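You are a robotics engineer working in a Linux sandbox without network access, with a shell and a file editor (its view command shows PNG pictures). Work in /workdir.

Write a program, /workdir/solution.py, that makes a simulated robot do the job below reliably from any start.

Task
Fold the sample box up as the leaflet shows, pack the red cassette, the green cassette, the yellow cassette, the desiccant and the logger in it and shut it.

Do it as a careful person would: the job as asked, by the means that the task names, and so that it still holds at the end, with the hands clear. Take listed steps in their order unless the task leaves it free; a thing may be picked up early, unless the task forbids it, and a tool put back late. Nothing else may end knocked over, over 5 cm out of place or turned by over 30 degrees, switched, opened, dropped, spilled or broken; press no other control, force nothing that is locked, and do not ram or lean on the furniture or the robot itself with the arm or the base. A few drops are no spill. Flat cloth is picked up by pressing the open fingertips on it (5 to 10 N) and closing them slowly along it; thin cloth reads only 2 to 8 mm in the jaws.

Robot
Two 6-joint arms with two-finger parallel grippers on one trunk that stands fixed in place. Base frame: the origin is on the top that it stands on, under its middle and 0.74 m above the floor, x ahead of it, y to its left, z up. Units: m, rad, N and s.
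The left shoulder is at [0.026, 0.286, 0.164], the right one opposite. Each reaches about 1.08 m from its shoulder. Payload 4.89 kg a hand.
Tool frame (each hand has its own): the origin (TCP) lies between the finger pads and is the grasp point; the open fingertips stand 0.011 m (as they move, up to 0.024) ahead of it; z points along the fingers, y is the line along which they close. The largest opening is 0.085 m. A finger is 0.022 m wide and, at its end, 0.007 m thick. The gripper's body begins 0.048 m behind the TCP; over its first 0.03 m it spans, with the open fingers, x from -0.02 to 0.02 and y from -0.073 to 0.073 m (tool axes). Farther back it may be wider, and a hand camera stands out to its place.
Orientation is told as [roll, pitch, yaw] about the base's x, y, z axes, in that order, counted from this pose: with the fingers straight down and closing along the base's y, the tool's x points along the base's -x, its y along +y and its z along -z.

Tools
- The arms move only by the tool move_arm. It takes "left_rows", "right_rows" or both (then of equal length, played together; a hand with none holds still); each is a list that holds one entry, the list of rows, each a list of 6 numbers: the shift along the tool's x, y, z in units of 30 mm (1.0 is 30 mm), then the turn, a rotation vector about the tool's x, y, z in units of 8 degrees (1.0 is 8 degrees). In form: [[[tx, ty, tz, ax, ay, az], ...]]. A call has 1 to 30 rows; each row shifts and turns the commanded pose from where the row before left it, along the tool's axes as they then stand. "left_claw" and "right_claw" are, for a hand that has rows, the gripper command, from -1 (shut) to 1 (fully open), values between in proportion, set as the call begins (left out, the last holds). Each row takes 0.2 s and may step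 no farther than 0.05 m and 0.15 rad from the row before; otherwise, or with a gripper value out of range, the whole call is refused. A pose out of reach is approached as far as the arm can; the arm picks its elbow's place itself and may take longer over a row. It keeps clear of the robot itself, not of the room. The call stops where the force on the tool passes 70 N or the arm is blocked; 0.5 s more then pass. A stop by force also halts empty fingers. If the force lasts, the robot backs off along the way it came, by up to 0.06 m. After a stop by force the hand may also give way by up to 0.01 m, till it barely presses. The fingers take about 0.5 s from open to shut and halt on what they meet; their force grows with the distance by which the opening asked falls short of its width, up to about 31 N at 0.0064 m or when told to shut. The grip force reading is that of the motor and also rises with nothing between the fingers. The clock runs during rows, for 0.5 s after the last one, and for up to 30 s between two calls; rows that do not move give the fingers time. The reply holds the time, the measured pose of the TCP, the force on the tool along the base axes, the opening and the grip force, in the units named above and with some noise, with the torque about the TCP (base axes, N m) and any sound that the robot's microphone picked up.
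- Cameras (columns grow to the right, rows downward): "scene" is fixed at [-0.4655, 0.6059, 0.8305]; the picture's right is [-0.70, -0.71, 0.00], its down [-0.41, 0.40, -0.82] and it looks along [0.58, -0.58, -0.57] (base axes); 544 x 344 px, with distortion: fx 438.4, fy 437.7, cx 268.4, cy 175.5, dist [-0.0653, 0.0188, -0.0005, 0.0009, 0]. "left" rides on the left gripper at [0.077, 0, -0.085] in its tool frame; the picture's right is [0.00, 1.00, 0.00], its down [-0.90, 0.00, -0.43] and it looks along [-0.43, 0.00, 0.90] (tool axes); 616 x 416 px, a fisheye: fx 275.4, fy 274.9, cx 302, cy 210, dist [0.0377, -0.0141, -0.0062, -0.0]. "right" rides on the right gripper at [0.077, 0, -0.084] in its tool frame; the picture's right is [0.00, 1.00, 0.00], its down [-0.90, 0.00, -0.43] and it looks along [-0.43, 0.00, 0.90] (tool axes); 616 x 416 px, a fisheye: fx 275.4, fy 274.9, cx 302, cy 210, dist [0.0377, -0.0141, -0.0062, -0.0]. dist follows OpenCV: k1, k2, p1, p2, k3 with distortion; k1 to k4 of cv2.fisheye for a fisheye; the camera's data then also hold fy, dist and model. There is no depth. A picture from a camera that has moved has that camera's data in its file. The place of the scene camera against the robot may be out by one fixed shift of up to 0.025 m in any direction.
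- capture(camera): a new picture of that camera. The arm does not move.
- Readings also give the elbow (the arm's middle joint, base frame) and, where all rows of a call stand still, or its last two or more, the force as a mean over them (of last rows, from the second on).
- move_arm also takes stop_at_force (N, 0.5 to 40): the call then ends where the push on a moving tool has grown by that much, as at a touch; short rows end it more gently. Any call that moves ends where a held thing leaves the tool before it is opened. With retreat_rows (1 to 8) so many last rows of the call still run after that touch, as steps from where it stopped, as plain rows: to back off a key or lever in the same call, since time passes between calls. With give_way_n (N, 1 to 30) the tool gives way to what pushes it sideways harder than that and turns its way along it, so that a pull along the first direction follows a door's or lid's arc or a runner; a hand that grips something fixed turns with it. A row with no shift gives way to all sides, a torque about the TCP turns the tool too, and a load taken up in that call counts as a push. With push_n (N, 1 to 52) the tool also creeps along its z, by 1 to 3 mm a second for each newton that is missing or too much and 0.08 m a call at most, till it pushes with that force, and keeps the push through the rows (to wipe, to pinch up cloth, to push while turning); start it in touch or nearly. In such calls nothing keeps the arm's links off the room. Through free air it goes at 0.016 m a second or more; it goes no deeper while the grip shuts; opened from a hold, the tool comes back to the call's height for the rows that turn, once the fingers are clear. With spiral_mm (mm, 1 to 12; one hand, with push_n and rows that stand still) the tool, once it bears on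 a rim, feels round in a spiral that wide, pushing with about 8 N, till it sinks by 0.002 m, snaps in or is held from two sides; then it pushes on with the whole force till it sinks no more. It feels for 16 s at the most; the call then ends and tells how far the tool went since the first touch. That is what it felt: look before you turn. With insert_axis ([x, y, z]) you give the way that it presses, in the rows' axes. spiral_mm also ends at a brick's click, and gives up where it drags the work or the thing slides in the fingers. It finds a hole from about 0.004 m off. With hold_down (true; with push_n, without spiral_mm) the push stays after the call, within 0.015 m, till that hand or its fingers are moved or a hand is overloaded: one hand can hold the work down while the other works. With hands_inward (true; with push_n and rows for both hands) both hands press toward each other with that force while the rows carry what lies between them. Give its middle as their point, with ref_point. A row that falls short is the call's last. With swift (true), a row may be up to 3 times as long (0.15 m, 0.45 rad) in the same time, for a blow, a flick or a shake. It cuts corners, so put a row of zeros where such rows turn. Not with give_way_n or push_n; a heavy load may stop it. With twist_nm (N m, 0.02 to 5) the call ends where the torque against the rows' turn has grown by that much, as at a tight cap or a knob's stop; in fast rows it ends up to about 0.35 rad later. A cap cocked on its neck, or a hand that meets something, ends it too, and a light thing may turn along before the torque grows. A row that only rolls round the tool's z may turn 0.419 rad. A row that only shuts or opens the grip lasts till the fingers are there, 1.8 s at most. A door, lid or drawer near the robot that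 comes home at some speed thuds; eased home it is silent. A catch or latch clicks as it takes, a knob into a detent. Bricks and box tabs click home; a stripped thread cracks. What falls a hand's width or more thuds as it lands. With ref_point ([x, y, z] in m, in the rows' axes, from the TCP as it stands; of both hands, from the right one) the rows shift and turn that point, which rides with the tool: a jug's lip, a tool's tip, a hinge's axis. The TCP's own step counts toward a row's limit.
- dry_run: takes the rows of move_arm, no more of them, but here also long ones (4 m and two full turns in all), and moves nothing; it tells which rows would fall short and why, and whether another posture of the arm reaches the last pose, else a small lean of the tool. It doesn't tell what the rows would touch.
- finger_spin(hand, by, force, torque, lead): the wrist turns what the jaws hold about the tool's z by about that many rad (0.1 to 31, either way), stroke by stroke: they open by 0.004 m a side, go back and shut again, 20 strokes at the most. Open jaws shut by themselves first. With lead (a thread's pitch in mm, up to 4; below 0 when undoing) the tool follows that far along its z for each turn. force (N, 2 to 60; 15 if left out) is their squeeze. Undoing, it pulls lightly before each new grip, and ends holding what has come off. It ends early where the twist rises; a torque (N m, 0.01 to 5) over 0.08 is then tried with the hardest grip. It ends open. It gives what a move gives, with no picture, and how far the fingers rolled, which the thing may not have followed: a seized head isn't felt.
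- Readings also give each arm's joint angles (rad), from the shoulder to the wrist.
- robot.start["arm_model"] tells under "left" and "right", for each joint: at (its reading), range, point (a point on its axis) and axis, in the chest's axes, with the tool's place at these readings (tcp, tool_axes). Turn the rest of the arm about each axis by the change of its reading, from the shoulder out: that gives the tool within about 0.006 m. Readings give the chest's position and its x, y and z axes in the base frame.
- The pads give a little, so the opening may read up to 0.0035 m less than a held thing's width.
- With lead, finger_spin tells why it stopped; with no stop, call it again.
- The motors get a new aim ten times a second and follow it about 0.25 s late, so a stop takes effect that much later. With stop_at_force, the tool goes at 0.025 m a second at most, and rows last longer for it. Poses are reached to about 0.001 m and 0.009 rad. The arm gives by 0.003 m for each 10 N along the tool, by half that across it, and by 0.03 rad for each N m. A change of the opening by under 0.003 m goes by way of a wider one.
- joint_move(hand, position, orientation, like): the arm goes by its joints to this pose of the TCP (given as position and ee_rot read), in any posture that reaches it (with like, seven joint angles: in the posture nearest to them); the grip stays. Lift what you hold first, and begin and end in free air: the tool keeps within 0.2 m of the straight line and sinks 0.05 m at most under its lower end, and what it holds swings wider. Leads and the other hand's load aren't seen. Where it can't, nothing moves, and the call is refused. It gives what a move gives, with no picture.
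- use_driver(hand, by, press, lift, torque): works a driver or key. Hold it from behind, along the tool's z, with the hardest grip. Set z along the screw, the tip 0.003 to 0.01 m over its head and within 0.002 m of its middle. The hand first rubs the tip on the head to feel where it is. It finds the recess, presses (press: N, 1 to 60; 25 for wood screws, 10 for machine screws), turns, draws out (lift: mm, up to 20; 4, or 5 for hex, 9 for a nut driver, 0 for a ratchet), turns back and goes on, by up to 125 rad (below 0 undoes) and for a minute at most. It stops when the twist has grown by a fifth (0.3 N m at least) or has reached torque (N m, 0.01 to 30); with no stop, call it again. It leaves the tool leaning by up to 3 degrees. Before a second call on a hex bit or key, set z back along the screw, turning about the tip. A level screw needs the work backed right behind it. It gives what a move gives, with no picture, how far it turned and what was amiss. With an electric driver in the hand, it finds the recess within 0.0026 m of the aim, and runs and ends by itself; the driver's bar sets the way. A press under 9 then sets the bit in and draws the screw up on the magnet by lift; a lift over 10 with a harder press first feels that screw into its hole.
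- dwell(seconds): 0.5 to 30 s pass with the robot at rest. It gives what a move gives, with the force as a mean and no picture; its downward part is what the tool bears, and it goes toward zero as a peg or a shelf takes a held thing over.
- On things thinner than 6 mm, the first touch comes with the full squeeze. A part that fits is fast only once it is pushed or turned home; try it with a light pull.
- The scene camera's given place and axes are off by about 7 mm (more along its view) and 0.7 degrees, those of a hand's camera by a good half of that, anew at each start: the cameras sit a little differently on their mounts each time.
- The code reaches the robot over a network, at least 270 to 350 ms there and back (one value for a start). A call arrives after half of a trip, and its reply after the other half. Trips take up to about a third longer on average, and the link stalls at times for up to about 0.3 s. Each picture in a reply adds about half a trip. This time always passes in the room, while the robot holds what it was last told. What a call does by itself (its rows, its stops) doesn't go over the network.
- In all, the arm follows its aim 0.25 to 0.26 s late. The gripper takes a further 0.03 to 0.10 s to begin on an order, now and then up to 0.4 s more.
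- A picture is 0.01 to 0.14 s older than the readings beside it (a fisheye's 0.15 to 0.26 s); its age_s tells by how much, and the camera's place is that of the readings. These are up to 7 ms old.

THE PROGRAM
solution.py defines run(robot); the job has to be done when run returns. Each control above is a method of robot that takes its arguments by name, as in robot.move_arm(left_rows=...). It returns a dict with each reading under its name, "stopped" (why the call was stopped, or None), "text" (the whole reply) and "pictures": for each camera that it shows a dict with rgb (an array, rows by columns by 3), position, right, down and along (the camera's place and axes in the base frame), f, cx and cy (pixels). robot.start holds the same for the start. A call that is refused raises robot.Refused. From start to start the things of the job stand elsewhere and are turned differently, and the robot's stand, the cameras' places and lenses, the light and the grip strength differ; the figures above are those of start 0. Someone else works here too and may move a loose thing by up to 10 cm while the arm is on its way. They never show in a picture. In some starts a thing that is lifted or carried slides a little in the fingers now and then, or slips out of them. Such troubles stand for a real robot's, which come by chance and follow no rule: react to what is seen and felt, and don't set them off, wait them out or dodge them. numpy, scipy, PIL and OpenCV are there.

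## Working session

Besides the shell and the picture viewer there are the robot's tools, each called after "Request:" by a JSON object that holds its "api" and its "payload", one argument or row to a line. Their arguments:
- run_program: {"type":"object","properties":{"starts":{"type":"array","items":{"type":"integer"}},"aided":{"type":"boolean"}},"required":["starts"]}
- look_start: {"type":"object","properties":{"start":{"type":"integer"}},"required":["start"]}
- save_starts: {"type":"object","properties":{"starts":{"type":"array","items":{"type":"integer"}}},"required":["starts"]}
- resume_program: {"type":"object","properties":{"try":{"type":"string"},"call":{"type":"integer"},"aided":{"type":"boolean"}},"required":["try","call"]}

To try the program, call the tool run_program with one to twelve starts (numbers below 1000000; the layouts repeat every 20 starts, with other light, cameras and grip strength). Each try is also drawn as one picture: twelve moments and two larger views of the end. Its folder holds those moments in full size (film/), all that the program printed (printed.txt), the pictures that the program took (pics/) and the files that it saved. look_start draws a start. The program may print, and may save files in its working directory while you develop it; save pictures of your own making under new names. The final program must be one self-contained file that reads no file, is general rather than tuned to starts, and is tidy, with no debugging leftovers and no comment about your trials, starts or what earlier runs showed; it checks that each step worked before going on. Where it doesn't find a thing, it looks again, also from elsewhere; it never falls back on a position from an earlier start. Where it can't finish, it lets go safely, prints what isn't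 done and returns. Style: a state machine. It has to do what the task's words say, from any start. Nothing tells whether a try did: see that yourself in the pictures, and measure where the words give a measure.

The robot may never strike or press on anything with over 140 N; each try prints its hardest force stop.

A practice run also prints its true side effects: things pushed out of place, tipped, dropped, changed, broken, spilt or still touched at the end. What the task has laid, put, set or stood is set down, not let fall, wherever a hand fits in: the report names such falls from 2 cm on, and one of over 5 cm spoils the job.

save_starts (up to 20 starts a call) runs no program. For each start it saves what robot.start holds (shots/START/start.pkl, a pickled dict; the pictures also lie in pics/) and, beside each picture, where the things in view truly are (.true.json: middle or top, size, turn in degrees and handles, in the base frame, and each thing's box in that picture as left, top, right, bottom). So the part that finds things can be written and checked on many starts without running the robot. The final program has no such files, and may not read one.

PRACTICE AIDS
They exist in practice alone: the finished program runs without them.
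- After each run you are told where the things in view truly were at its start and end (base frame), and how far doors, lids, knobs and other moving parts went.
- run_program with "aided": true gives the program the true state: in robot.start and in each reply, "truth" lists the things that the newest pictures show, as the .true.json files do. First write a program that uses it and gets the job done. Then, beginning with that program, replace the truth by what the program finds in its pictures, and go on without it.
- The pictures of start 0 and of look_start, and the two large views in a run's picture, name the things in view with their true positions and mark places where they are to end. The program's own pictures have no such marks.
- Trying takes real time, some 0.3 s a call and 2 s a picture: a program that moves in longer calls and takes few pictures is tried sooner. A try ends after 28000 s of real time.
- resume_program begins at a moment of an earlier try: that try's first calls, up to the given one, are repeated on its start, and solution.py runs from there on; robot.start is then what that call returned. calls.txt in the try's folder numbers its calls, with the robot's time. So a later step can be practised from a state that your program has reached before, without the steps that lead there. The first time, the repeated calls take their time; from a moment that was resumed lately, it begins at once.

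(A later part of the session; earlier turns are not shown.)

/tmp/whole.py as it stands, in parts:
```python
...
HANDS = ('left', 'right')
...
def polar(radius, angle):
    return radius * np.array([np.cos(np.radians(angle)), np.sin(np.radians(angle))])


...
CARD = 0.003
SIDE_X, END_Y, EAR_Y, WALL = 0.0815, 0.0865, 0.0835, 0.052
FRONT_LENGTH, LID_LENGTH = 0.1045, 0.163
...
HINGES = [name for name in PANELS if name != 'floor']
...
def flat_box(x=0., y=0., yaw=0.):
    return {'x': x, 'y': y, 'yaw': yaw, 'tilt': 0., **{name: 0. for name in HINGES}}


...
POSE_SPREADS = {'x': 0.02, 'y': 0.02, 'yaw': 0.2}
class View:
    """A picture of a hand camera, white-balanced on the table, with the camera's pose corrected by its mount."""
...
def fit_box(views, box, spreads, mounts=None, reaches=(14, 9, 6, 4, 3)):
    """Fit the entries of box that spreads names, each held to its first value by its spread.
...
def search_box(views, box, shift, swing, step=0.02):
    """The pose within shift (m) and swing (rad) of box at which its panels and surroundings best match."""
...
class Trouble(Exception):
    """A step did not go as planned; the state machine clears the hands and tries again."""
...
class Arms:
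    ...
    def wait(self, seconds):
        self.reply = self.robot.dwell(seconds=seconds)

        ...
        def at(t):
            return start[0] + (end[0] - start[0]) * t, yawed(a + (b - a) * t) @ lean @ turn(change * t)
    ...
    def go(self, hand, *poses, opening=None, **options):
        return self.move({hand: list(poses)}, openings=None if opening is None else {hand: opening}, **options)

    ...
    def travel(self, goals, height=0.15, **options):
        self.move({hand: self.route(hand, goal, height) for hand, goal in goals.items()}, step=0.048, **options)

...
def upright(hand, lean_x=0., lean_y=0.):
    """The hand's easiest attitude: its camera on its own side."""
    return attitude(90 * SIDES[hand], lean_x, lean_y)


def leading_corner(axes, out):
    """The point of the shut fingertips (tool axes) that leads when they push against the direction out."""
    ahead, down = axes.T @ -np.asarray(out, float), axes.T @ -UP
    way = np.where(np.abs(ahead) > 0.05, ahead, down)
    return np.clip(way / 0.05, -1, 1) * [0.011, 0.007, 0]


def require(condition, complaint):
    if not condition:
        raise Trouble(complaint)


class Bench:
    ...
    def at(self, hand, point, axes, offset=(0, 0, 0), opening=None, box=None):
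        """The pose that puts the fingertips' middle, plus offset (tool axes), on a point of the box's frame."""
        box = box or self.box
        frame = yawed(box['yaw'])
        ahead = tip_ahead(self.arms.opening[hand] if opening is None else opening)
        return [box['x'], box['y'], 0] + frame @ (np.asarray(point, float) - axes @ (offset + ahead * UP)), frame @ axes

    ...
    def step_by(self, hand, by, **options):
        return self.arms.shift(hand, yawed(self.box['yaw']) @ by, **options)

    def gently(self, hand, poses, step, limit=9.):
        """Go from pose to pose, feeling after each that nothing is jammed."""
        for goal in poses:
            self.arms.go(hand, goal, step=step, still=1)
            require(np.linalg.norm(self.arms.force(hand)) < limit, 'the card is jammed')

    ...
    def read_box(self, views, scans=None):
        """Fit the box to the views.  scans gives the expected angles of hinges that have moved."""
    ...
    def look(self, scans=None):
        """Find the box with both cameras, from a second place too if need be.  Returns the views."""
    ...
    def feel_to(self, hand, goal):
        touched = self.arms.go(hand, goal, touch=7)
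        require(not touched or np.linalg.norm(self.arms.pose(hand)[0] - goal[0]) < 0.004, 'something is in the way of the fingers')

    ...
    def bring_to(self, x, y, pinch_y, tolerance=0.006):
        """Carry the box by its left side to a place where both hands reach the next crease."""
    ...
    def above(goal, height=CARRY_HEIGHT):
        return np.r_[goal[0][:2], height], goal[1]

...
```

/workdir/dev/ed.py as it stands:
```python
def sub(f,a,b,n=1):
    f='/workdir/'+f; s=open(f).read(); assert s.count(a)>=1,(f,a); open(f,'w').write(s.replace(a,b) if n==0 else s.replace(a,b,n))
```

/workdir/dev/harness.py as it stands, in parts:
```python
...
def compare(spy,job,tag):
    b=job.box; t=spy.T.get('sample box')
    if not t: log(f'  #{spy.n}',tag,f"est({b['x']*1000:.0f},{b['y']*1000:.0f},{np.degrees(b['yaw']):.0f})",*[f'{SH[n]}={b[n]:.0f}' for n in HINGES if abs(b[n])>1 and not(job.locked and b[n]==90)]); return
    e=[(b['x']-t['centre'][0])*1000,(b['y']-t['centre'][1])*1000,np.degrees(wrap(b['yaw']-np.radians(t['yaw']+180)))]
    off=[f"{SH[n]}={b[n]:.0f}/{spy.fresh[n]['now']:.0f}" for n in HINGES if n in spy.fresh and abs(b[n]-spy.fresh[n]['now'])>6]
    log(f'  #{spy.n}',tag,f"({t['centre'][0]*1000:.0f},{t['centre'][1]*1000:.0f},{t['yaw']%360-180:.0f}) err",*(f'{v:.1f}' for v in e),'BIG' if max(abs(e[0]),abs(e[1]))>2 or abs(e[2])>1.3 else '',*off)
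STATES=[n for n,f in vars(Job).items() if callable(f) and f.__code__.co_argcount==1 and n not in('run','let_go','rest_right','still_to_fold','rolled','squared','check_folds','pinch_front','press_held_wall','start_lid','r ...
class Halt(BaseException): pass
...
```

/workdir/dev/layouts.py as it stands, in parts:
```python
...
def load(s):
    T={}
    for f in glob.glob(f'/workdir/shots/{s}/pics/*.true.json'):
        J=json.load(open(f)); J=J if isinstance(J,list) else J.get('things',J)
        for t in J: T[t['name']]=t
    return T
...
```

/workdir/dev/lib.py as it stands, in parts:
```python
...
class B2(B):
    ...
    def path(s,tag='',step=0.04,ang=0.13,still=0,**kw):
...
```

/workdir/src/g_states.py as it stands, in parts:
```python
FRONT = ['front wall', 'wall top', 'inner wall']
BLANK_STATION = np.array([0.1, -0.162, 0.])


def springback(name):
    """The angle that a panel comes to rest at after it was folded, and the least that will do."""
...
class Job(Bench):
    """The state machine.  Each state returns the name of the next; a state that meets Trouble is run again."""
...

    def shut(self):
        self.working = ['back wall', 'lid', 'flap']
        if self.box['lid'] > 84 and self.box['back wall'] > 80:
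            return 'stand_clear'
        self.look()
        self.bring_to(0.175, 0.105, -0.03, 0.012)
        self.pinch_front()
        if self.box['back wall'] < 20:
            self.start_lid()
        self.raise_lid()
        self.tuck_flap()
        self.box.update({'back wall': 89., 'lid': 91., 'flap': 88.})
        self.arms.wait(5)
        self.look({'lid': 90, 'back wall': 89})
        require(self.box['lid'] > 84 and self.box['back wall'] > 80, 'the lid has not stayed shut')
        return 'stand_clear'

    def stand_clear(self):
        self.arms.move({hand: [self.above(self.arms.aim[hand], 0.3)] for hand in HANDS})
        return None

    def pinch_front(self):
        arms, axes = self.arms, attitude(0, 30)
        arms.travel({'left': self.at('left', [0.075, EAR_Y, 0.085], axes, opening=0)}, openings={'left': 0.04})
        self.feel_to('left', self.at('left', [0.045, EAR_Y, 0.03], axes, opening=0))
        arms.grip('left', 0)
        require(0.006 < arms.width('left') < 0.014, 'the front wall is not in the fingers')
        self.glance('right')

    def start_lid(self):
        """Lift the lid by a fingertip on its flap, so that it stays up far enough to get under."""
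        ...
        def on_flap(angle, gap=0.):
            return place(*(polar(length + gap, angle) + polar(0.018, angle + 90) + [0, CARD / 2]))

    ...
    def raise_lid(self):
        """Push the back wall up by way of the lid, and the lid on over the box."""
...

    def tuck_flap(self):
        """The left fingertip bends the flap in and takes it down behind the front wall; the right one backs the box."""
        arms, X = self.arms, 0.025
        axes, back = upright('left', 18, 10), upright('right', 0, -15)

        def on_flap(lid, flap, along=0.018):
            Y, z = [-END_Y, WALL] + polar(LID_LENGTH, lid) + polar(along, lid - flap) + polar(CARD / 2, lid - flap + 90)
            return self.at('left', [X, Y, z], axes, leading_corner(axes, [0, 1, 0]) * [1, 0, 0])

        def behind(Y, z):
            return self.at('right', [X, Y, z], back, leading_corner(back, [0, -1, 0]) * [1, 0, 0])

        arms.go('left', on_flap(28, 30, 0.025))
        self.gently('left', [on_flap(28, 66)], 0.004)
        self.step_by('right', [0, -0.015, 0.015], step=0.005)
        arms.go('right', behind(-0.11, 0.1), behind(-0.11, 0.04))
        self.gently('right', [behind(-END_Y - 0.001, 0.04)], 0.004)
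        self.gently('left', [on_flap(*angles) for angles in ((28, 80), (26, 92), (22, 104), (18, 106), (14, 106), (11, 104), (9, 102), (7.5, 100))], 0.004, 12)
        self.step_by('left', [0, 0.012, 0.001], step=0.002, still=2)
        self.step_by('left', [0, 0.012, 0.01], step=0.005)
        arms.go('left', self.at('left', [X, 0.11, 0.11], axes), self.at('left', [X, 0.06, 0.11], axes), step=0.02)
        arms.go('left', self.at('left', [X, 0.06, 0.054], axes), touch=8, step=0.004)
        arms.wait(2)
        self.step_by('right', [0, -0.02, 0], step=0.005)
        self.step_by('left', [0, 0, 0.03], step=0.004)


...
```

```bash
cd /workdir && cp -r src src_079 && cat dev/ed.py && python - <<'E'
import sys; sys.path.insert(0,'dev')
from ed import sub
f='src/g_states.py'
sub(f,"""    def tuck_flap(self):
""","""    DEEPER = 0.

    def tuck_flap(self):
""")
sub(f,"""polar(CARD / 2, lid - flap + 90)
            return self.at('left', [X, Y, z]""","""polar(CARD / 2, lid - flap + 90)
            Y -= self.DEEPER * np.clip((28 - lid) / 8, 0, 1)
            return self.at('left', [X, Y, z]""")
E
cat > solution.py <<'E'
import sys; sys.path.insert(0,'/workdir/dev')
def run(robot):
    import harness
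    def hack(job): job.TRIES=1; job.DEEPER=0.004
    harness.dev(robot,resume='/workdir/dev/st81.pkl',stop='stand_clear',hack=hack)
E
cat > t.sh <<'E'
d=$(ls -d runs/* | tail -1); cat $d/log.txt | cut -c1-200; grep -A200 "${1:-tuck_flap}" $d/moves.txt | grep -v stand_back | cut -c1-210 | sed 's/FW=[0-9]* //; s/IW=[0-9]* //; s/[LR][BF]E=[0-9]* //g; s/WT=[0-9]*//; s/[LR][SW]=[89][0-9] //g'
E
```

```text
def sub(f,a,b,n=1):
    f='/workdir/'+f; s=open(f).read(); assert s.count(a)>=1,(f,a); open(f,'w').write(s.replace(a,b) if n==0 else s.replace(a,b,n))
```

Request:
{"api": "resume_program", "payload": {
  "try": "079_start81",
  "call": 448,
  "aided": true
}}

```text
start 81: the program ran to its end; ended at 1201 s after 59 calls; force stops 0; side effects: none; picture: runs/081_start81/film.png
truly, at the start (base frame, m): sample box middle [0.104, -0.228, 0.002], turned -178.0 degrees; red cassette middle [0.287, 0.042, 0.016], turned 123.0 degrees; green cassette middle [0.532, 0.114, 0.016], turned -6.0 degrees; yellow cassette middle [0.54, 0.029, 0.016], turned 153.0 degrees; desiccant middle [0.445, 0.213, 0.015], turned -14.0 degrees; logger middle [0.331, 0.227, 0.01], turned -66.0 degrees; weighing dish middle [0.529, 0.225, 0.012], turned -95.0 degrees; spare beaker middle [0.468, -0.055, 0.048], turned -93.0 degrees; leaflet middle [0.391, -0.446, 0.133], turned -92.0 degrees; salt pot middle [0.409, 0.065, 0.03], turned -79.0 degrees; sample box left side middle [0.211, -0.224, 0.002], turned to 0.0 degrees (shut 90.0, open 0.0); sample box left back ear middle [0.215, -0.335, 0.002], turned to 0.0 degrees (shut 90.0, open 0.0); sample box left front ear middle [0.206, -0.112, 0.002], turned to -0.0 degrees (shut 90.0, open 0.0); sample box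 left lid wing middle [0.209, -0.446, 0.002], turned to 0.0 degrees (shut 90.0, open 0.0)
truly, at the end (base frame, m): sample box wall top middle [0.176, 0.191, 0.052], turned to 90.3 degrees (shut 90.0, open 0.0); sample box lid flap middle [0.176, 0.182, 0.03], turned to 86.8 degrees (shut 90.0, open 0.0); sample box front wall middle [0.176, 0.194, 0.027], turned to 89.4 degrees (shut 90.0, open 0.0); sample box inner wall middle [0.176, 0.187, 0.027], turned to 88.9 degrees (shut 90.0, open 0.0); sample box left lid wing middle [0.252, 0.102, 0.032], turned to 91.8 degrees (shut 90.0, open 0.0); sample box left side middle [0.257, 0.106, 0.027], turned to 89.7 degrees (shut 90.0, open 0.0); sample box lid middle [0.176, 0.1, 0.051], turned to 92.9 degrees (shut 90.0, open 0.0); sample box back wall middle [0.175, 0.019, 0.027], turned to 87.5 degrees (shut 90.0, open 0.0); spare beaker middle [0.468, -0.055, 0.048], turned -93.0 degrees; salt pot middle [0.409, 0.065, 0.03], turned -79.0 degrees; sample box right side middle [0.094, 0.108, 0.027], turned to 89.3 degrees (shut 90.0, open 0.0); weighing dish middle [0.529, 0.225, 0.012], turned -95.0 degrees; leaflet middle [0.391, -0.446, 0.133], turned -92.0 degrees
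truly, parts that move: sample box left side turns from 90 (shut) to 0 (open) degrees: 0 at the start, 0 to 89.9 on the way, 89.7 at the end; sample box left back ear turns from 90 (shut) to 0 (open) degrees: 0 at the start, 0 to 90 on the way, 89.4 at the end; sample box left front ear turns from 90 (shut) to 0 (open) degrees: -0 at the start, -0 to -0 on the way, -0 at the end; sample box left lid wing turns from 90 (shut) to 0 (open) degrees: 0 at the start, 0 to 92.3 on the way, 91.8 at the end; sample box wall top turns from 90 (shut) to 0 (open) degrees: 91.7 at the start, 90.3 to 91.8 on the way, 90.3 at the end; sample box front wall turns from 90 (shut) to 0 (open) degrees: 89.4 at the start, 89.4 to 89.9 on the way, 89.4 at the end; sample box inner wall turns from 90 (shut) to 0 (open) degrees: 87.5 at the start, 87.5 to 88.9 on the way, 88.9 at the end; sample box lid turns from 90 (shut) to 0 (open) degrees: -0.9 at the start, -1.2 to 92.9 on the way, 92.9 at the end
```

```bash
cd /workdir && sh t.sh
```

```text
== shut #0 t=1076 BW=3 FL=58 FW=89 IW=88 LBE=87 LS=90 LW=92 LID=-1 WT=92
  #5 read_box (176,101,0) err -1.1 0.8 0.2  WT=84/92
  #9 glance (175,104,0) err -0.2 -0.1 -0.2  WT=84/92
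  #33 raise_lid (176,107,0) err -0.5 0.5 -0.0  WT=84/90
  #59 read_box (176,107,0) err -0.8 1.1 -0.6  WT=84/90
END #59 BW=88 FL=87 FW=89 IW=89 LS=90 LW=92 LID=93 RS=89 WT=90 cpu 1
#34 shut.tuck_flap l 25.9 94.8 126.9 F -1 1 0 o0.0  | B(176,107,0) BW=90 FL=58 LID=61 
#35 tuck_flap.gently l 25.4 84.9 115.6 F 0 0 0 o0.0  | B(176,107,0) BW=90 FL=65 LID=62 
#36 shut.tuck_flap r -0.2 -18.7 114.2 F 0 1 0 o0.0  | B(176,107,0) BW=90 FL=65 LID=62 
#37 shut.tuck_flap r 25.6 -122.7 38.4 F 0 0 0 o0.0  | B(176,107,0) BW=90 FL=65 LID=62 
#38 tuck_flap.gently r 25.5 -101.2 37.9 F 1 0 1 o0.0  | B(176,107,0) BW=90 FL=65 LID=62 
#39 tuck_flap.gently l 24.2 83.4 112.4 F 0 1 1 o0.0  | B(176,106,-1) BW=88 FL=71 LID=65 
#40 tuck_flap.gently l 24.2 81.8 104.7 F 0 1 1 o0.0  | B(176,106,-1) BW=88 FL=82 LID=66 
#41 tuck_flap.gently l 24.2 80.2 93.3 F 1 4 1 o0.0  | B(176,106,-1) BW=87 FL=94 LID=70 
#42 tuck_flap.gently l 24.1 81.2 82.0 F 0 3 2 o0.0  | B(176,106,-1) BW=87 FL=98 LID=74 
#43 tuck_flap.gently l 24.6 82.1 71.2 F -1 4 0 o0.0  | B(176,107,-1) BW=86 FL=98 LID=79 
#44 tuck_flap.gently l 24.0 83.3 63.1 F -1 3 0 o0.0  | B(176,107,-1) BW=86 FL=98 LID=82 
#45 tuck_flap.gently l 24.6 84.8 57.6 F 0 2 1 o0.0  | B(176,107,0) BW=87 FL=94 LID=83 
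#46 tuck_flap.gently l 25.1 85.7 53.7 F -1 2 2 o0.0  | B(176,106,0) BW=87 FL=94 LID=84 
#47 shut.tuck_flap l 24.8 96.2 53.2 F 0 0 -1 o0.0  | B(176,107,0) BW=87 FL=92 LID=84 
#48 shut.tuck_flap l 25.6 108.7 63.3 F 0 1 -1 o0.0  | B(176,107,0) BW=87 FL=92 LID=84 
#49 shut.tuck_flap l 25.0 61.3 109.1 F 0 0 -1 o0.0  | B(176,107,0) BW=87 FL=92 LID=84 
#50 shut.tuck_flap l 25.2 62.5 54.7 F 1 0 0 o0.0  | B(176,107,0) BW=88 FL=87 LID=93 
#51 tuck_flap.wait l 25.2 62.5 54.7 F 1 1 1 o0.0  | B(176,107,0) BW=88 FL=87 LID=93 
#52 shut.tuck_flap r 27.1 -120.3 38.8 F 1 0 0 o0.0  | B(176,107,0) BW=88 FL=87 LID=93 
#53 shut.tuck_flap l 24.5 62.7 84.8 F 0 1 0 o0.0  | B(176,107,0) BW=88 FL=87 LID=93 
#54 shut.wait l 24.5 62.8 84.7 F 0 0 0 o0.0  | B(176,107,0) BW=88 FL=87 LID=93 
```

```bash
cd /workdir && python - <<'E'
f='src/g_states.py'; s=open(f).read()
a=s.index("    def shut(self):"); b=s.index("    def stand_clear(self):")
s=s[:a]+'''    def gape(self):
        """By how many degrees the lid stands open."""
        return 180 - self.box['back wall'] - self.box['lid']

    def shut(self):
        self.working = ['back wall', 'lid', 'flap']
        self.look()
        if self.gape() < SHUT_GAPE:
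            return 'stand_clear'
        if self.gape() < AJAR_GAPE:
            self.reach_for_flap()
        else:
            self.bring_to(0.175, 0.105, -0.03, 0.012)
            self.pinch_front()
            if self.box['back wall'] < 20:
                self.start_lid()
            self.raise_lid()
            self.bend_flap()
        self.tuck_flap()
        self.box.update({'back wall': 88., 'lid': 92., 'flap': 88.})
        self.arms.wait(5)
        self.look({'lid': 90, 'back wall': 88})
        require(self.gape() < SHUT_GAPE, 'the lid has not stayed shut')
        return 'stand_clear'

'''+s[b:]
a=s.index("    DEEPER = 0."); b=s.index("def run(robot):")
s=s[:a]+'''    def on_flap(self, gape, flap, along=0.018, inward=0.):
        """The pose that has the left fingertip on the flap's outer face, so far along from its crease."""
        axes = upright('left', 18, 10)
        Y, z = [-END_Y - inward, WALL] + polar(LID_LENGTH, gape) + polar(along, gape - flap) + polar(CARD / 2, gape - flap + 90)
        return self.at('left', [TUCK_X, Y, z], axes, leading_corner(axes, [0, 1, 0]) * [1, 0, 0], opening=0)

    def behind_box(self, gap, z=0.04):
        axes = upright('right', 0, -15)
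        return self.at('right', [TUCK_X, -END_Y - gap, z], axes, leading_corner(axes, [0, -1, 0]) * [1, 0, 0], opening=0)

    def bend_flap(self):
        """The left fingertip takes the raised lid over by its flap, which frees the right hand."""
        self.arms.go('left', self.on_flap(28, 30, 0.025))
        self.gently('left', [self.on_flap(28, 66)], 0.004)
        self.step_by('right', [0, -0.015, 0.015], step=0.005)
        self.arms.go('right', self.behind_box(0.024, 0.1), self.behind_box(0.024))
        self.box.update({'back wall': 90., 'lid': 62.})

    def reach_for_flap(self):
        """The lid stands ajar on its flap: bring the hands behind the box and in front of the flap."""
        for hand, goal in (('right', self.behind_box(0.024)), ('left', self.on_flap(max(self.gape(), 9), 90, inward=-0.015))):
            self.arms.travel({hand: self.above(goal, 0.13)}, openings={hand: 0}, still=2)
            self.feel_to(hand, goal)

    def tuck_flap(self):
        """The right fingertip backs the box; the left one takes the flap down behind the front wall and presses the lid."""
        arms, axes = self.arms, upright('left', 18, 10)
        self.gently('right', [self.behind_box(0.001)], 0.004)
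        # The back wall gives as the push on the flap grows, so the fingertip follows it inward.
        stages = [(28, 80, 0.), (26, 92, 0.001), (22, 104, 0.003), (18, 106, 0.004), (14, 106, 0.004), (11, 104, 0.004), (9, 102, 0.004), (7.5, 100, 0.004)]
        self.gently('left', [self.on_flap(gape, flap, inward=inward) for gape, flap, inward in stages if gape < self.gape() + 2], 0.004, 12)
        self.step_by('left', [0, 0.012, 0.001], step=0.002, still=2)
        self.step_by('left', [0, 0.012, 0.01], step=0.005)
        arms.go('left', self.at('left', [TUCK_X, 0.11, 0.11], axes), self.at('left', [TUCK_X, 0.06, 0.11], axes), step=0.02)
        arms.go('left', self.at('left', [TUCK_X, 0.06, 0.054], axes), touch=8, step=0.004)
        arms.wait(2)
        self.step_by('right', [0, -0.02, 0], step=0.005)
        self.step_by('left', [0, 0, 0.03], step=0.004)


'''+s[b:]
s=s.replace("BLANK_STATION = np.array([0.1, -0.162, 0.])\n","BLANK_STATION = np.array([0.1, -0.162, 0.])\nSHUT_GAPE, AJAR_GAPE = 5, 22\nTUCK_X = 0.025\n")
open(f,'w').write(s)
import sys; sys.path.insert(0,'dev')
from ed import sub
sub('dev/harness.py',"'raise_lid','tuck_flap')]","'raise_lid','tuck_flap','gape','bend_flap','reach_for_flap')]")
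sub('dev/harness.py',"'BIG' if max","f'gape={job.gape():.1f}' if job.box['lid']>10 else '','BIG' if max")
E
cat > dev/gapes.py <<'E'
import sys,glob,json
exec(''.join(open(f).read() for f in sorted(glob.glob('/workdir/src/[a-g]_*.py'))))
from PIL import Image
class A: pass
for run in sorted(glob.glob(f'/workdir/runs/{sys.argv[1]}*')):
    mounts={h:np.zeros(6) for h in HANDS}
    def V(f):
        p=json.load(open(f[:-4]+'.json')); p['rgb']=np.array(Image.open(f).convert('RGB')); h=f.split('_')[-1][:-4]
        return View(h,p,mounts[h])
    fs=[f for f in sorted(glob.glob(run+'/pics/*.png')) if '/000_' not in f]
    vs=[V(f) for f in fs[:6]]
    box=search_box(vs,flat_box(0.15,-0.12),0.22,np.pi); fit_box(vs,box,POSE_SPREADS,mounts)
    j=Job.__new__(Job); j.locked=True; j.box={**flat_box(0.175,0.107),**{n:90. for n in HINGES},'back wall':88.,'lid':92.,'flap':88.}
    ok=j.read_box([V(f) for f in fs[-2:]],{'lid':90,'back wall':88})
    print(run[-11:],ok,*(f'{j.box[k]:.1f}' for k in ('back wall','lid','flap')),f'gape {j.gape():.1f}')
E
python dev/gapes.py 079; python dev/gapes.py 074
```

```text
079_start72 True 87.6 91.5 88.0 gape 0.9
079_start73 True 89.2 91.0 88.0 gape -0.2
079_start74 True 89.7 90.0 88.0 gape 0.3
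079_start75 True 87.5 91.3 88.0 gape 1.2
079_start76 True 87.4 91.9 88.0 gape 0.6
079_start77 True 87.9 91.1 88.0 gape 0.9
079_start78 True 87.6 92.0 88.0 gape 0.3
079_start79 True 87.3 92.0 88.0 gape 0.7
079_start81 True 87.2 78.9 87.9 gape 13.9
079_start84 True 87.4 91.9 88.0 gape 0.7
079_start87 True 88.7 90.3 88.0 gape 1.0
079_start90 True 88.6 90.4 88.0 gape 1.0
074_start60 True 88.5 90.8 88.0 gape 0.7
074_start61 True 87.9 90.9 88.0 gape 1.2
074_start62 True 89.0 90.4 88.0 gape 0.7
074_start63 True 88.3 90.9 88.0 gape 0.8
074_start64 False 88.0 92.0 88.0 gape 0.0
074_start65 True 88.9 91.3 88.0 gape -0.3
074_start66 True 89.4 89.9 88.0 gape 0.8
074_start68 True 87.3 91.8 88.0 gape 0.9
074_start69 True 88.0 90.9 88.0 gape 1.1
074_start70 True 88.7 90.7 88.0 gape 0.6
074_start71 True 88.2 91.3 88.0 gape 0.5
```

```bash
cd /workdir && sed -i 's/SHUT_GAPE, AJAR_GAPE = 5, 22/SHUT_GAPE, AJAR_GAPE = 4, 22/' src/g_states.py && cat > solution.py <<'E'
import sys; sys.path.insert(0,'/workdir/dev')
def run(robot):
    import harness
    def hack(job):
        n=[0]; tuck=job.tuck_flap; on=job.on_flap
        def t():
            n[0]+=1
            if n[0]==1: raise harness.Trouble('TEST: let go')
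            if n[0]==2: job.on_flap=lambda g,f,along=0.018,inward=0.: on(g,f,along,-inward*0.4)
            try: tuck()
            finally: job.on_flap=on
        job.tuck_flap=t
    harness.dev(robot,resume='/workdir/dev/st81.pkl',stop='stand_clear',hack=hack)
E
```

```text
(no output)
```

Request:
{"api": "resume_program", "payload": {
  "try": "079_start81",
  "call": 448,
  "aided": true
}}

```text
start 81: the program ran to its end; ended at 1268 s after 94 calls; force stops 0; side effects: none; picture: runs/082_start81/film.png
truly, at the start (base frame, m): sample box middle [0.104, -0.228, 0.002], turned -178.0 degrees; red cassette middle [0.287, 0.042, 0.016], turned 123.0 degrees; green cassette middle [0.532, 0.114, 0.016], turned -6.0 degrees; yellow cassette middle [0.54, 0.029, 0.016], turned 153.0 degrees; desiccant middle [0.445, 0.213, 0.015], turned -14.0 degrees; logger middle [0.331, 0.227, 0.01], turned -66.0 degrees; weighing dish middle [0.529, 0.225, 0.012], turned -95.0 degrees; spare beaker middle [0.468, -0.055, 0.048], turned -93.0 degrees; leaflet middle [0.391, -0.446, 0.133], turned -92.0 degrees; salt pot middle [0.409, 0.065, 0.03], turned -79.0 degrees; sample box left side middle [0.211, -0.224, 0.002], turned to 0.0 degrees (shut 90.0, open 0.0); sample box left back ear middle [0.215, -0.335, 0.002], turned to 0.0 degrees (shut 90.0, open 0.0); sample box left front ear middle [0.206, -0.112, 0.002], turned to -0.0 degrees (shut 90.0, open 0.0); sample box left lid wing middle [0.209, -0.446, 0.002], turned to 0.0 degrees (shut 90.0, open 0.0)
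truly, at the end (base frame, m): sample box middle [0.175, 0.114, 0.002], turned -180.0 degrees; sample box wall top middle [0.175, 0.198, 0.052], turned to 89.0 degrees (shut 90.0, open 0.0); sample box lid flap middle [0.175, 0.189, 0.03], turned to 87.0 degrees (shut 90.0, open 0.0); sample box left lid wing middle [0.251, 0.11, 0.032], turned to 91.7 degrees (shut 90.0, open 0.0); sample box front wall middle [0.175, 0.201, 0.027], turned to 89.4 degrees (shut 90.0, open 0.0); sample box inner wall middle [0.175, 0.194, 0.027], turned to 90.2 degrees (shut 90.0, open 0.0); sample box left side middle [0.257, 0.114, 0.027], turned to 89.6 degrees (shut 90.0, open 0.0); sample box lid middle [0.175, 0.107, 0.051], turned to 92.7 degrees (shut 90.0, open 0.0); sample box back wall middle [0.175, 0.026, 0.027], turned to 87.5 degrees (shut 90.0, open 0.0); spare beaker middle [0.468, -0.055, 0.048], turned -93.0 degrees; sample box right side middle [0.093, 0.114, 0.027], turned to 89.3 degrees (shut 90.0, open 0.0); salt pot middle [0.409, 0.065, 0.03], turned -79.0 degrees; weighing dish middle [0.529, 0.225, 0.012], turned -95.0 degrees; leaflet middle [0.391, -0.446, 0.133], turned -92.0 degrees
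truly, parts that move: sample box left side turns from 90 (shut) to 0 (open) degrees: 0 at the start, 0 to 89.9 on the way, 89.6 at the end; sample box left back ear turns from 90 (shut) to 0 (open) degrees: 0 at the start, 0 to 90 on the way, 89.4 at the end; sample box left front ear turns from 90 (shut) to 0 (open) degrees: -0 at the start, -0 to -0 on the way, -0 at the end; sample box left lid wing turns from 90 (shut) to 0 (open) degrees: 0 at the start, 0 to 92.3 on the way, 91.7 at the end; sample box wall top turns from 90 (shut) to 0 (open) degrees: 91.7 at the start, 89 to 91.9 on the way, 89 at the end; sample box front wall turns from 90 (shut) to 0 (open) degrees: 89.4 at the start, 89.4 to 89.9 on the way, 89.4 at the end; sample box inner wall turns from 90 (shut) to 0 (open) degrees: 87.5 at the start, 87.5 to 90.4 on the way, 90.2 at the end; sample box lid turns from 90 (shut) to 0 (open) degrees: -0.9 at the start, -1 to 92.7 on the way, 92.7 at the end
shut: TEST: let go
```

```bash
cd /workdir && sh t.sh bend_flap | cut -c1-170
```

```text
== shut #0 t=1076 BW=3 FL=58 FW=89 IW=88 LBE=87 LS=90 LW=92 LID=-1 WT=92
  #5 read_box (176,101,0) err -1.1 0.7 0.2   WT=84/92
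  #9 glance (175,103,0) err -0.1 0.1 0.0   WT=84/92
  #33 raise_lid (175,105,0) err 0.1 0.6 0.1 gape=27.1  WT=84/91
!! TROUBLE shut #37 TEST: let go
  #44 read_box (175,107,0) err -0.4 -0.2 0.2 gape=97.9  WT=84/91 FL=49/58
== shut #44 t=1168 FL=58 FW=89 IW=89 LBE=88 LS=90 LW=92 LID=34 RW=92 WT=91
  #49 read_box (175,107,0) err -0.4 -0.4 0.3 gape=98.0  WT=84/91 FL=51/58
  #53 glance (175,110,0) err -0.5 -1.4 -0.1 gape=98.0  WT=84/90 FL=51/58
  #68 raise_lid (175,109,0) err -0.2 0.8 0.3 gape=25.7 
  #94 read_box (175,114,0) err -0.7 1.2 -0.1 gape=1.2 
END #94 BW=88 FL=87 FW=89 IW=90 LS=90 LW=92 LID=93 RS=89 WT=89 cpu 2
#34 shut.bend_flap l 26.2 95.0 127.2 F -1 1 0 o0.0  | B(175,105,0) BW=90 FL=58 LID=62 
#35 bend_flap.gently l 25.2 85.6 115.5 F 0 1 0 o0.0  | B(175,105,0) BW=90 FL=64 LID=62 
#36 shut.bend_flap r 0.8 -17.0 114.4 F 1 0 -1 o0.0  | B(175,105,0) BW=90 FL=64 LID=62 
#37 shut.bend_flap r 26.3 -121.7 37.7 F 0 0 0 o0.0  | B(175,105,0) BW=90 FL=64 LID=63 
#38 let_go l 25.3 82.7 176.8 F 2 0 0 o0.0  | B(175,106,0) BW=60 FL=58 LID=37 
#39 let_go r 26.3 -124.1 176.9 F 0 0 0 o0.0  | B(175,107,0) BW=55 FL=58 LID=37 
== shut
#50 shut.pinch_front l 75.7 85.8 85.8 F 0 0 1 o39.6  | B(175,107,0) FL=58 LID=34 
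#51 pinch_front.feel_to l 46.4 85.8 30.4 F 0 0 1 o39.6  | B(175,107,0) FL=58 LID=34 
#52 shut.pinch_front l 45.7 83.0 28.8 F 0 0 1 o9.6  | B(175,110,0) FL=58 LID=34 
#54 shut.raise_lid r 11.7 -243.3 165.6 F 0 0 0 o0.2  | B(175,109,0) FL=58 LID=34 
#55 shut.raise_lid r 11.8 -204.2 167.3 F 1 1 0 o0.2  | B(175,109,0) FL=58 LID=34 
#56 shut.raise_lid r 10.4 -116.0 193.2 F 0 0 0 o0.2  | B(175,109,0) FL=58 LID=37 
#57 raise_lid.gently r -8.9 -89.8 190.6 F 1 0 -1 o0.2  | B(175,110,0) FL=58 LID=40 
#58 raise_lid.gently r -7.5 -64.8 181.8 F -2 1 -1 o0.2  | B(175,109,0) FL=58 LID=43 
#59 raise_lid.gently r -8.5 -44.8 168.8 F 0 0 0 o0.2  | B(175,109,0) FL=58 LID=47 
#60 raise_lid.gently r -8.6 -29.5 152.7 F 0 0 0 o0.2  | B(175,110,0) BW=78 FL=58 LID=50 
#61 shut.raise_lid l 46.6 83.9 30.5 F 1 0 0 o40.8  | B(175,109,0) BW=78 FL=58 LID=50 
#62 shut.raise_lid l 76.1 83.9 83.9 F 0 0 0 o40.5  | B(175,109,0) BW=78 FL=58 LID=50 
#63 shut.raise_lid l 70.0 141.2 150.2 F -1 0 0 o0.0  | B(175,109,0) BW=78 FL=58 LID=50 
#64 raise_lid.gently r -8.5 -15.5 135.3 F 0 1 1 o0.2  | B(175,109,0) BW=83 FL=58 LID=53 
#65 raise_lid.gently r -3.5 -5.4 116.9 F 1 0 0 o0.2  | B(175,109,0) BW=88 FL=58 LID=56 
#66 raise_lid.gently r -1.4 -2.4 105.6 F 0 0 1 o0.2  | B(175,109,0) BW=90 FL=58 LID=59 
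#67 raise_lid.gently r -2.2 2.4 98.1 F 2 -1 0 o0.2  | B(175,109,0) BW=90 FL=58 LID=64 
#69 shut.bend_flap l 23.9 95.7 127.2 F 0 -1 0 o0.0  | B(175,109,0) BW=90 FL=58 LID=64 
#70 bend_flap.gently l 24.5 85.8 116.8 F 0 0 0 o0.0  | B(175,109,0) BW=90 FL=58 LID=64 
#71 shut.bend_flap r -1.9 -13.0 111.8 F 0 0 0 o0.2  | B(175,109,0) BW=90 FL=58 LID=63 
#72 shut.bend_flap r 25.0 -118.9 37.0 F -1 0 -1 o0.2  | B(175,109,0) BW=90 FL=58 LID=63 
#73 tuck_flap.gently r 24.5 -98.0 37.8 F 0 -1 1 o0.2  | B(175,110,0) BW=90 FL=62 LID=62 
#74 tuck_flap.gently l 25.1 81.1 113.9 F -1 1 1 o0.0  | B(175,111,0) BW=90 FL=74 LID=62 
#75 tuck_flap.gently l 24.6 81.2 106.0 F 0 2 1 o0.0  | B(175,111,0) BW=90 FL=83 LID=65 
#76 tuck_flap.gently l 24.7 81.9 94.1 F 0 2 1 o0.0  | B(175,111,0) BW=89 FL=92 LID=70 
#77 tuck_flap.gently l 24.3 83.8 82.0 F 0 2 0 o0.0  | B(176,112,0) BW=88 FL=92 LID=74 
#78 tuck_flap.gently l 24.7 85.8 71.3 F 0 3 2 o0.0  | B(176,112,0) BW=88 FL=91 LID=77 
#79 tuck_flap.gently l 24.7 86.6 63.5 F 0 2 0 o0.0  | B(175,112,0) BW=88 FL=94 LID=78 
#80 tuck_flap.gently l 24.4 86.9 58.1 F 0 1 2 o0.0  | B(175,113,0) BW=88 FL=93 LID=80 
#81 tuck_flap.gently l 24.5 87.4 53.6 F 0 1 1 o0.0  | B(175,113,0) BW=88 FL=93 LID=81 
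#82 shut.tuck_flap l 24.3 98.4 54.4 F 0 0 1 o0.0  | B(175,114,0) BW=86 FL=92 LID=81 
#83 shut.tuck_flap l 24.6 109.6 64.9 F 0 0 0 o0.0  | B(175,114,0) BW=86 FL=92 LID=81 
#84 shut.tuck_flap l 24.7 57.8 108.8 F 1 1 1 o0.0  | B(175,114,0) BW=86 FL=92 LID=81 
#85 shut.tuck_flap l 25.1 58.5 55.5 F -1 0 1 o0.0  | B(175,114,0) BW=88 FL=87 LID=93 
#86 tuck_flap.wait l 25.1 58.4 55.4 F 0 0 0 o0.0  | B(175,114,0) BW=88 FL=87 LID=93 
#87 shut.tuck_flap r 24.7 -121.2 37.2 F 0 0 1 o0.2  | B(175,114,0) BW=88 FL=87 LID=93 
#88 shut.tuck_flap l 25.3 59.0 84.6 F 0 0 1 o0.0  | B(175,114,0) BW=88 FL=87 LID=93 
#89 shut.wait l 25.1 58.8 84.5 F 1 -1 1 o0.0  | B(175,114,0) BW=88 FL=87 LID=93 
```

```bash
cd /workdir && cat > solution.py <<'E'
import sys; sys.path.insert(0,'/workdir/dev')
def run(robot):
    import harness
    def hack(job):
        n=[0]; tuck=job.tuck_flap; on=job.on_flap
        def t():
            n[0]+=1
            if n[0]==1: job.on_flap=lambda g,f,along=0.018,inward=0.: on(g,f,along,-inward*1.0)
            try: tuck()
            finally: job.on_flap=on
        job.tuck_flap=t
    harness.dev(robot,resume='/workdir/dev/st81.pkl',stop='stand_clear',hack=hack)
E
```

```text
(no output)
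```

Request:
{"api": "resume_program", "payload": {
  "try": "079_start81",
  "call": 448,
  "aided": true
}}

```text
start 81: the program ran to its end; ended at 1389 s after 150 calls; force stops 0; side effects: none; picture: runs/083_start81/film.png
truly, at the start (base frame, m): sample box middle [0.104, -0.228, 0.002], turned -178.0 degrees; red cassette middle [0.287, 0.042, 0.016], turned 123.0 degrees; green cassette middle [0.532, 0.114, 0.016], turned -6.0 degrees; yellow cassette middle [0.54, 0.029, 0.016], turned 153.0 degrees; desiccant middle [0.445, 0.213, 0.015], turned -14.0 degrees; logger middle [0.331, 0.227, 0.01], turned -66.0 degrees; weighing dish middle [0.529, 0.225, 0.012], turned -95.0 degrees; spare beaker middle [0.468, -0.055, 0.048], turned -93.0 degrees; leaflet middle [0.391, -0.446, 0.133], turned -92.0 degrees; salt pot middle [0.409, 0.065, 0.03], turned -79.0 degrees; sample box left side middle [0.211, -0.224, 0.002], turned to 0.0 degrees (shut 90.0, open 0.0); sample box left back ear middle [0.215, -0.335, 0.002], turned to 0.0 degrees (shut 90.0, open 0.0); sample box left front ear middle [0.206, -0.112, 0.002], turned to -0.0 degrees (shut 90.0, open 0.0); sample box left lid wing middle [0.209, -0.446, 0.002], turned to 0.0 degrees (shut 90.0, open 0.0)
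truly, at the end (base frame, m): sample box middle [0.175, 0.106, 0.002], turned -180.0 degrees; red cassette middle [0.129, 0.07, 0.019], turned 18.0 degrees; sample box inside top [0.175, 0.105, 0.003], turned -180.0 degrees; green cassette middle [0.176, 0.055, 0.019], turned 127.0 degrees; yellow cassette middle [0.218, 0.071, 0.019], turned 4.0 degrees; desiccant middle [0.133, 0.135, 0.018], turned -166.0 degrees; logger middle [0.197, 0.133, 0.013], turned 179.0 degrees; sample box left lid wing middle [0.253, -0.086, 0.071], turned to 89.4 degrees (shut 90.0, open 0.0); sample box lid flap middle [0.176, -0.159, 0.123], turned to 56.7 degrees (shut 90.0, open 0.0); sample box wall top middle [0.175, 0.19, 0.052], turned to 89.1 degrees (shut 90.0, open 0.0); sample box lid middle [0.176, -0.096, 0.053], turned to 33.8 degrees (shut 90.0, open 0.0); sample box front wall middle [0.175, 0.193, 0.027], turned to 89.4 degrees (shut 90.0, open 0.0); sample box inner wall middle [0.175, 0.186, 0.027], turned to 90.1 degrees (shut 90.0, open 0.0); sample box left side middle [0.257, 0.107, 0.027], turned to 89.4 degrees (shut 90.0, open 0.0); sample box left back ear middle [0.229, 0.022, 0.027], turned to 88.1 degrees (shut 90.0, open 0.0); sample box right lid wing middle [0.099, -0.087, 0.071], turned to 91.6 degrees (shut 90.0, open 0.0)
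truly, parts that move: sample box left side turns from 90 (shut) to 0 (open) degrees: 0 at the start, 0 to 89.9 on the way, 89.4 at the end; sample box left back ear turns from 90 (shut) to 0 (open) degrees: 0 at the start, 0 to 90 on the way, 88.1 at the end; sample box left front ear turns from 90 (shut) to 0 (open) degrees: -0 at the start, -0 to -0 on the way, -0 at the end; sample box left lid wing turns from 90 (shut) to 0 (open) degrees: 0 at the start, 0 to 92.3 on the way, 89.4 at the end; sample box wall top turns from 90 (shut) to 0 (open) degrees: 91.7 at the start, 89.1 to 91.7 on the way, 89.1 at the end; sample box front wall turns from 90 (shut) to 0 (open) degrees: 89.4 at the start, 89.4 to 90.5 on the way, 89.4 at the end; sample box inner wall turns from 90 (shut) to 0 (open) degrees: 87.5 at the start, 87.5 to 90.4 on the way, 90.1 at the end; sample box lid turns from 90 (shut) to 0 (open) degrees: -0.9 at the start, -1 to 98.3 on the way, 33.8 at the end
shut: the lid has not stayed shut
shut: something is in the way of the fingers
```

```bash
cd /workdir && sh t.sh tuck_flap | cut -c1-170
```

```text
== shut #0 t=1076 BW=3 FL=58 FW=89 IW=88 LBE=87 LS=90 LW=92 LID=-1 WT=92
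  #5 read_box (176,101,0) err -1.1 0.8 0.2   WT=84/92
  #9 glance (175,103,0) err -0.4 0.4 -0.0   WT=84/92
  #33 raise_lid (176,105,0) err -0.5 1.0 0.0 gape=27.4  WT=84/90
  #59 read_box (175,119,1) err -0.7 0.5 -0.1 gape=85.0  WT=84/90 FL=88/58
!! TROUBLE shut #59 the lid has not stayed shut
  #66 read_box (175,119,1) err -0.6 0.6 -0.2 gape=84.8  WT=84/90
== shut #66 t=1211 BW=50 FL=58 FW=89 LBE=88 LS=90 LW=92 LID=45 RW=92 WT=90
  #71 read_box (175,119,1) err -0.8 0.7 -0.2 gape=84.8  WT=84/90
!! TROUBLE shut #73 something is in the way of the fingers
  #81 read_box (175,119,1) err -0.8 0.3 -0.3 gape=113.6  WT=84/90
== shut #81 t=1241 FL=58 FW=89 IW=89 LBE=88 LS=90 LW=90 LID=50 RW=92 WT=90
  #86 read_box (175,119,1) err -0.6 0.2 -0.3 gape=113.4  WT=84/90
  #96 read_box (175,106,0) err -0.5 0.2 0.0 gape=113.9  WT=84/90
  #100 glance (175,107,0) err -0.4 -1.0 -0.4 gape=113.9  WT=84/90
  #124 raise_lid (175,106,0) err -0.3 1.2 0.2 gape=2.2  BW=90/3 LID=88/34
  #150 read_box (175,106,0) err -0.6 1.2 -0.1 gape=1.6  LID=83/34 FL=88/57
END #150 FL=57 FW=89 IW=90 LBE=88 LS=89 LW=89 LID=34 RW=92 WT=89 cpu 3
#38 tuck_flap.gently r 25.7 -100.7 38.6 F 0 0 -1 o0.1  | B(176,105,0) BW=90 FL=66 LID=62 
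#39 tuck_flap.gently l 24.2 82.7 112.1 F -1 2 1 o0.1  | B(176,105,-1) BW=87 FL=71 LID=65 
#40 tuck_flap.gently l 24.9 82.3 104.8 F 1 2 1 o0.1  | B(176,105,0) BW=87 FL=78 LID=67 
#41 tuck_flap.gently l 23.9 85.5 92.4 F 1 1 1 o0.1  | B(176,105,-1) BW=87 FL=81 LID=71 
#42 tuck_flap.gently l 24.7 88.6 81.4 F 0 2 1 o0.1  | B(176,104,0) BW=87 FL=80 LID=75 
#43 tuck_flap.gently l 24.2 91.0 70.7 F 0 1 2 o0.1  | B(176,104,-1) BW=88 FL=81 LID=78 
#44 tuck_flap.gently l 23.8 92.7 63.6 F 0 4 5 o0.1  | B(176,104,-1) BW=87 FL=81 LID=79 
#45 tuck_flap.gently l 22.9 94.5 57.8 F 0 3 4 o0.1  | B(176,104,-1) BW=87 FL=84 LID=78 
#46 tuck_flap.gently l 23.0 92.9 52.5 F 0 0 2 o0.1  | B(176,105,-1) BW=88 FL=88 LID=78 
#47 shut.tuck_flap l 27.1 89.4 53.0 F 1 0 1 o0.1  | B(175,119,1) BW=69 LID=46 
#48 shut.tuck_flap l 27.5 102.0 63.4 F 0 0 0 o0.1  | B(175,119,1) BW=69 LID=46 
#49 shut.tuck_flap l 26.8 47.2 109.0 F 0 0 0 o0.1  | B(175,119,1) BW=69 FL=58 LID=46 
#50 shut.tuck_flap l 26.8 47.7 53.7 F 1 1 0 o0.1  | B(175,119,1) BW=68 LID=46 
#51 tuck_flap.wait l 26.7 47.8 53.7 F 0 0 0 o0.1  | B(175,119,1) BW=68 LID=46 
#52 shut.tuck_flap r 25.6 -133.3 39.7 F 0 1 0 o0.1  | B(175,119,1) BW=50 LID=45 
#53 shut.tuck_flap l 26.4 49.2 84.3 F 0 0 0 o0.1  | B(175,119,1) BW=50 LID=45 
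#54 shut.wait l 26.3 49.2 84.2 F 0 0 0 o0.1  | B(175,119,1) BW=50 LID=45 
#60 let_go l 95.1 84.9 188.9 F -1 0 0 o85.1  | B(175,119,1) BW=50 FL=58 LID=45 
#61 let_go r 91.2 -215.4 201.7 F 1 0 0 o85.3  | B(175,119,1) BW=50 FL=58 LID=45 
== shut
#72 bring_to.come_down l 80.7 -28.3 78.1 F 0 0 0 o45.2  | B(175,119,1) BW=47 FL=58 LID=45 
#73 come_down.feel_to l 82.7 -28.8 32.7 F 1 1 3 o45.2 stopped in row 2 (left hand): TOUCH | B(175,119,1) BW=1 FL=58 LID=98 
#74 let_go l 82.3 -28.1 37.2 F 1 -1 1 o65.2  | B(175,119,1) BW=1 FL=58 LID=98 
#75 let_go l 82.5 -30.0 180.1 F -1 0 0 o65.2  | B(175,119,1) BW=16 FL=58 LID=50 
#76 let_go r 86.8 -199.0 198.5 F 0 0 0 o85.3  | B(175,119,1) BW=16 FL=58 LID=50 
== shut
#87 bring_to.come_down l 82.8 -28.8 72.5 F -1 0 0 o45.3  | B(175,119,1) BW=16 FL=58 LID=50 
#88 come_down.feel_to l 81.7 -31.1 29.4 F 0 0 1 o45.3 stopped in row 2 (left hand): TOUCH | B(175,119,1) BW=16 FL=58 LID=50 
#89 shut.bring_to l 81.8 -30.5 28.4 F -1 -1 1 o2.6  | B(175,119,1) BW=16 FL=58 LID=49 
#90 bring_to.slide l 81.8 -30.8 28.3 F 0 0 0 o3.1  | B(175,106,0) BW=16 FL=58 LID=49 
#91 shut.bring_to l 81.9 -30.8 30.7 F 0 1 0 o44.8  | B(175,106,0) BW=16 FL=58 LID=49 
#97 shut.pinch_front l 74.3 85.2 88.4 F 1 0 0 o40.0  | B(175,106,0) FL=58 LID=49 
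#98 pinch_front.feel_to l 44.2 83.9 32.8 F 0 1 0 o40.0  | B(175,106,0) FL=58 LID=49 
#99 shut.pinch_front l 43.3 82.9 31.3 F 0 0 -1 o9.5  | B(175,107,0) FL=58 LID=49 
#101 shut.start_lid r 26.2 -356.9 30.5 F 0 2 0 o0.1  | B(175,107,0) BW=16 LID=49 
#102 shut.start_lid r 26.3 -311.2 26.9 F 0 -1 0 o0.1  | B(175,106,0) FL=58 LID=49 
#103 start_lid.gently r 26.3 -305.8 57.0 F 0 0 1 o0.1  | B(175,106,0) FL=58 LID=49 
#104 start_lid.gently r 26.1 -288.2 103.7 F 0 -1 -1 o0.1  | B(175,106,0) FL=58 LID=49 
#105 start_lid.gently r 26.6 -260.3 143.7 F 0 -2 0 o0.1  | B(175,106,0) FL=58 LID=49 
#106 start_lid.gently r 26.7 -225.6 176.7 F 0 0 0 o0.1  | B(175,106,0) FL=58 LID=49 
#107 start_lid.gently r 28.4 -182.7 200.3 F 0 0 0 o0.1  | B(175,106,0) FL=58 LID=50 
#108 start_lid.gently r 28.2 -136.8 214.3 F 0 1 0 o0.1  | B(175,106,0) FL=58 LID=50 
#109 start_lid.gently r 28.3 -87.0 217.8 F 0 0 1 o0.1  | B(175,106,0) FL=58 LID=50 
#110 shut.start_lid r 26.3 -318.6 130.6 F 0 -1 0 o0.1  | B(175,106,0) FL=57 LID=34 
#111 shut.raise_lid r 12.1 -230.6 150.6 F 0 0 0 o0.1  | B(175,106,0) FL=57 LID=34 
#112 shut.raise_lid r 13.4 -115.5 192.0 F -1 0 0 o0.1  | B(175,106,0) FL=57 LID=34 
#113 raise_lid.gently r -7.3 -88.4 190.3 F 0 -1 0 o0.1  | B(175,106,0) 
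#114 raise_lid.gently r -6.8 -65.1 181.3 F 0 0 0 o0.1  | B(175,106,0) 
#115 raise_lid.gently r -6.8 -45.1 166.9 F 0 0 0 o0.1  | B(175,106,0) BW=3 
#116 raise_lid.gently r -7.5 -28.9 151.6 F 0 1 0 o0.1  | B(175,106,0) BW=3 
#117 shut.raise_lid l 44.4 83.9 33.0 F 0 0 -1 o41.0  | B(175,106,0) BW=3 
#118 shut.raise_lid l 75.5 84.1 84.9 F 0 0 0 o41.0  | B(175,106,0) BW=3 
#119 shut.raise_lid l 69.5 139.2 151.5 F 0 0 0 o0.2  | B(175,106,0) BW=3 
#120 raise_lid.gently r -6.9 -15.2 134.8 F 0 0 0 o0.1  | B(175,106,0) BW=3 
#121 raise_lid.gently r -1.6 -7.3 115.7 F 0 0 -1 o0.1  | B(175,106,0) BW=3 
#122 raise_lid.gently r 1.4 -3.5 105.0 F 0 0 0 o0.1  | B(175,106,0) BW=3 LID=34 
#123 raise_lid.gently r 0.8 1.1 95.5 F -1 0 0 o0.1  | B(175,106,0) BW=3 LID=34 
#125 shut.bend_flap l 24.5 93.0 128.3 F 0 -1 0 o0.2  | B(175,106,0) BW=3 LID=34 
#126 bend_flap.gently l 24.3 83.7 117.9 F -1 0 -1 o0.2  | B(175,106,0) BW=3 LID=34 
#127 shut.bend_flap r 1.3 -13.7 111.7 F -1 0 0 o0.1  | B(175,106,0) BW=3 LID=34 
#128 shut.bend_flap r 27.7 -120.6 37.2 F 0 -1 0 o0.1  | B(175,106,0) BW=3 LID=34 
#129 tuck_flap.gently r 27.0 -97.5 37.1 F 0 1 0 o0.1  | B(175,106,0) BW=3 LID=34 
#130 tuck_flap.gently l 24.5 82.0 114.3 F 0 0 0 o0.2  | B(175,106,0) BW=3 LID=34 
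#131 tuck_flap.gently l 24.4 80.1 105.9 F 0 0 1 o0.2  | B(175,106,0) BW=3 LID=34 
#132 tuck_flap.gently l 23.9 77.7 94.9 F 0 -1 0 o0.2  | B(175,106,0) BW=3 LID=34 
#133 tuck_flap.gently l 23.6 78.3 83.9 F -1 0 0 o0.2  | B(175,106,0) BW=3 LID=34 
#134 tuck_flap.gently l 23.7 80.1 73.3 F 1 0 0 o0.2  | B(175,106,0) BW=3 LID=34 
#135 tuck_flap.gently l 23.0 81.8 64.1 F 0 0 0 o0.2  | B(175,106,0) BW=3 LID=34 
#136 tuck_flap.gently l 22.9 83.0 59.3 F 0 0 0 o0.2  | B(175,106,0) BW=3 LID=34 
#137 tuck_flap.gently l 23.1 84.1 54.7 F 0 0 0 o0.2  | B(175,106,0) BW=3 LID=34 
#138 shut.tuck_flap l 23.1 97.1 56.2 F 0 0 1 o0.2  | B(175,106,0) BW=3 LID=34 
#139 shut.tuck_flap l 23.5 108.4 65.3 F 0 0 0 o0.2  | B(175,106,0) BW=3 LID=34 
#140 shut.tuck_flap l 24.9 62.2 111.0 F 0 0 1 o0.2  | B(175,106,0) BW=3 LID=34 
#141 shut.tuck_flap l 23.8 61.6 56.0 F 0 1 0 o0.2  | B(175,106,0) BW=3 LID=34 
#142 tuck_flap.wait l 23.8 61.6 56.1 F 0 0 0 o0.2  | B(175,106,0) BW=3 LID=34 
#143 shut.tuck_flap r 26.6 -117.0 37.1 F -1 0 0 o0.1  | B(175,106,0) BW=3 LID=34 
#144 shut.tuck_flap l 23.2 62.3 86.4 F 0 0 0 o0.2  | B(175,106,0) BW=3 LID=34 
#145 shut.wait l 23.2 62.2 86.3 F -1 0 0 o0.2  | B(175,106,0) BW=3 LID=34 
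```

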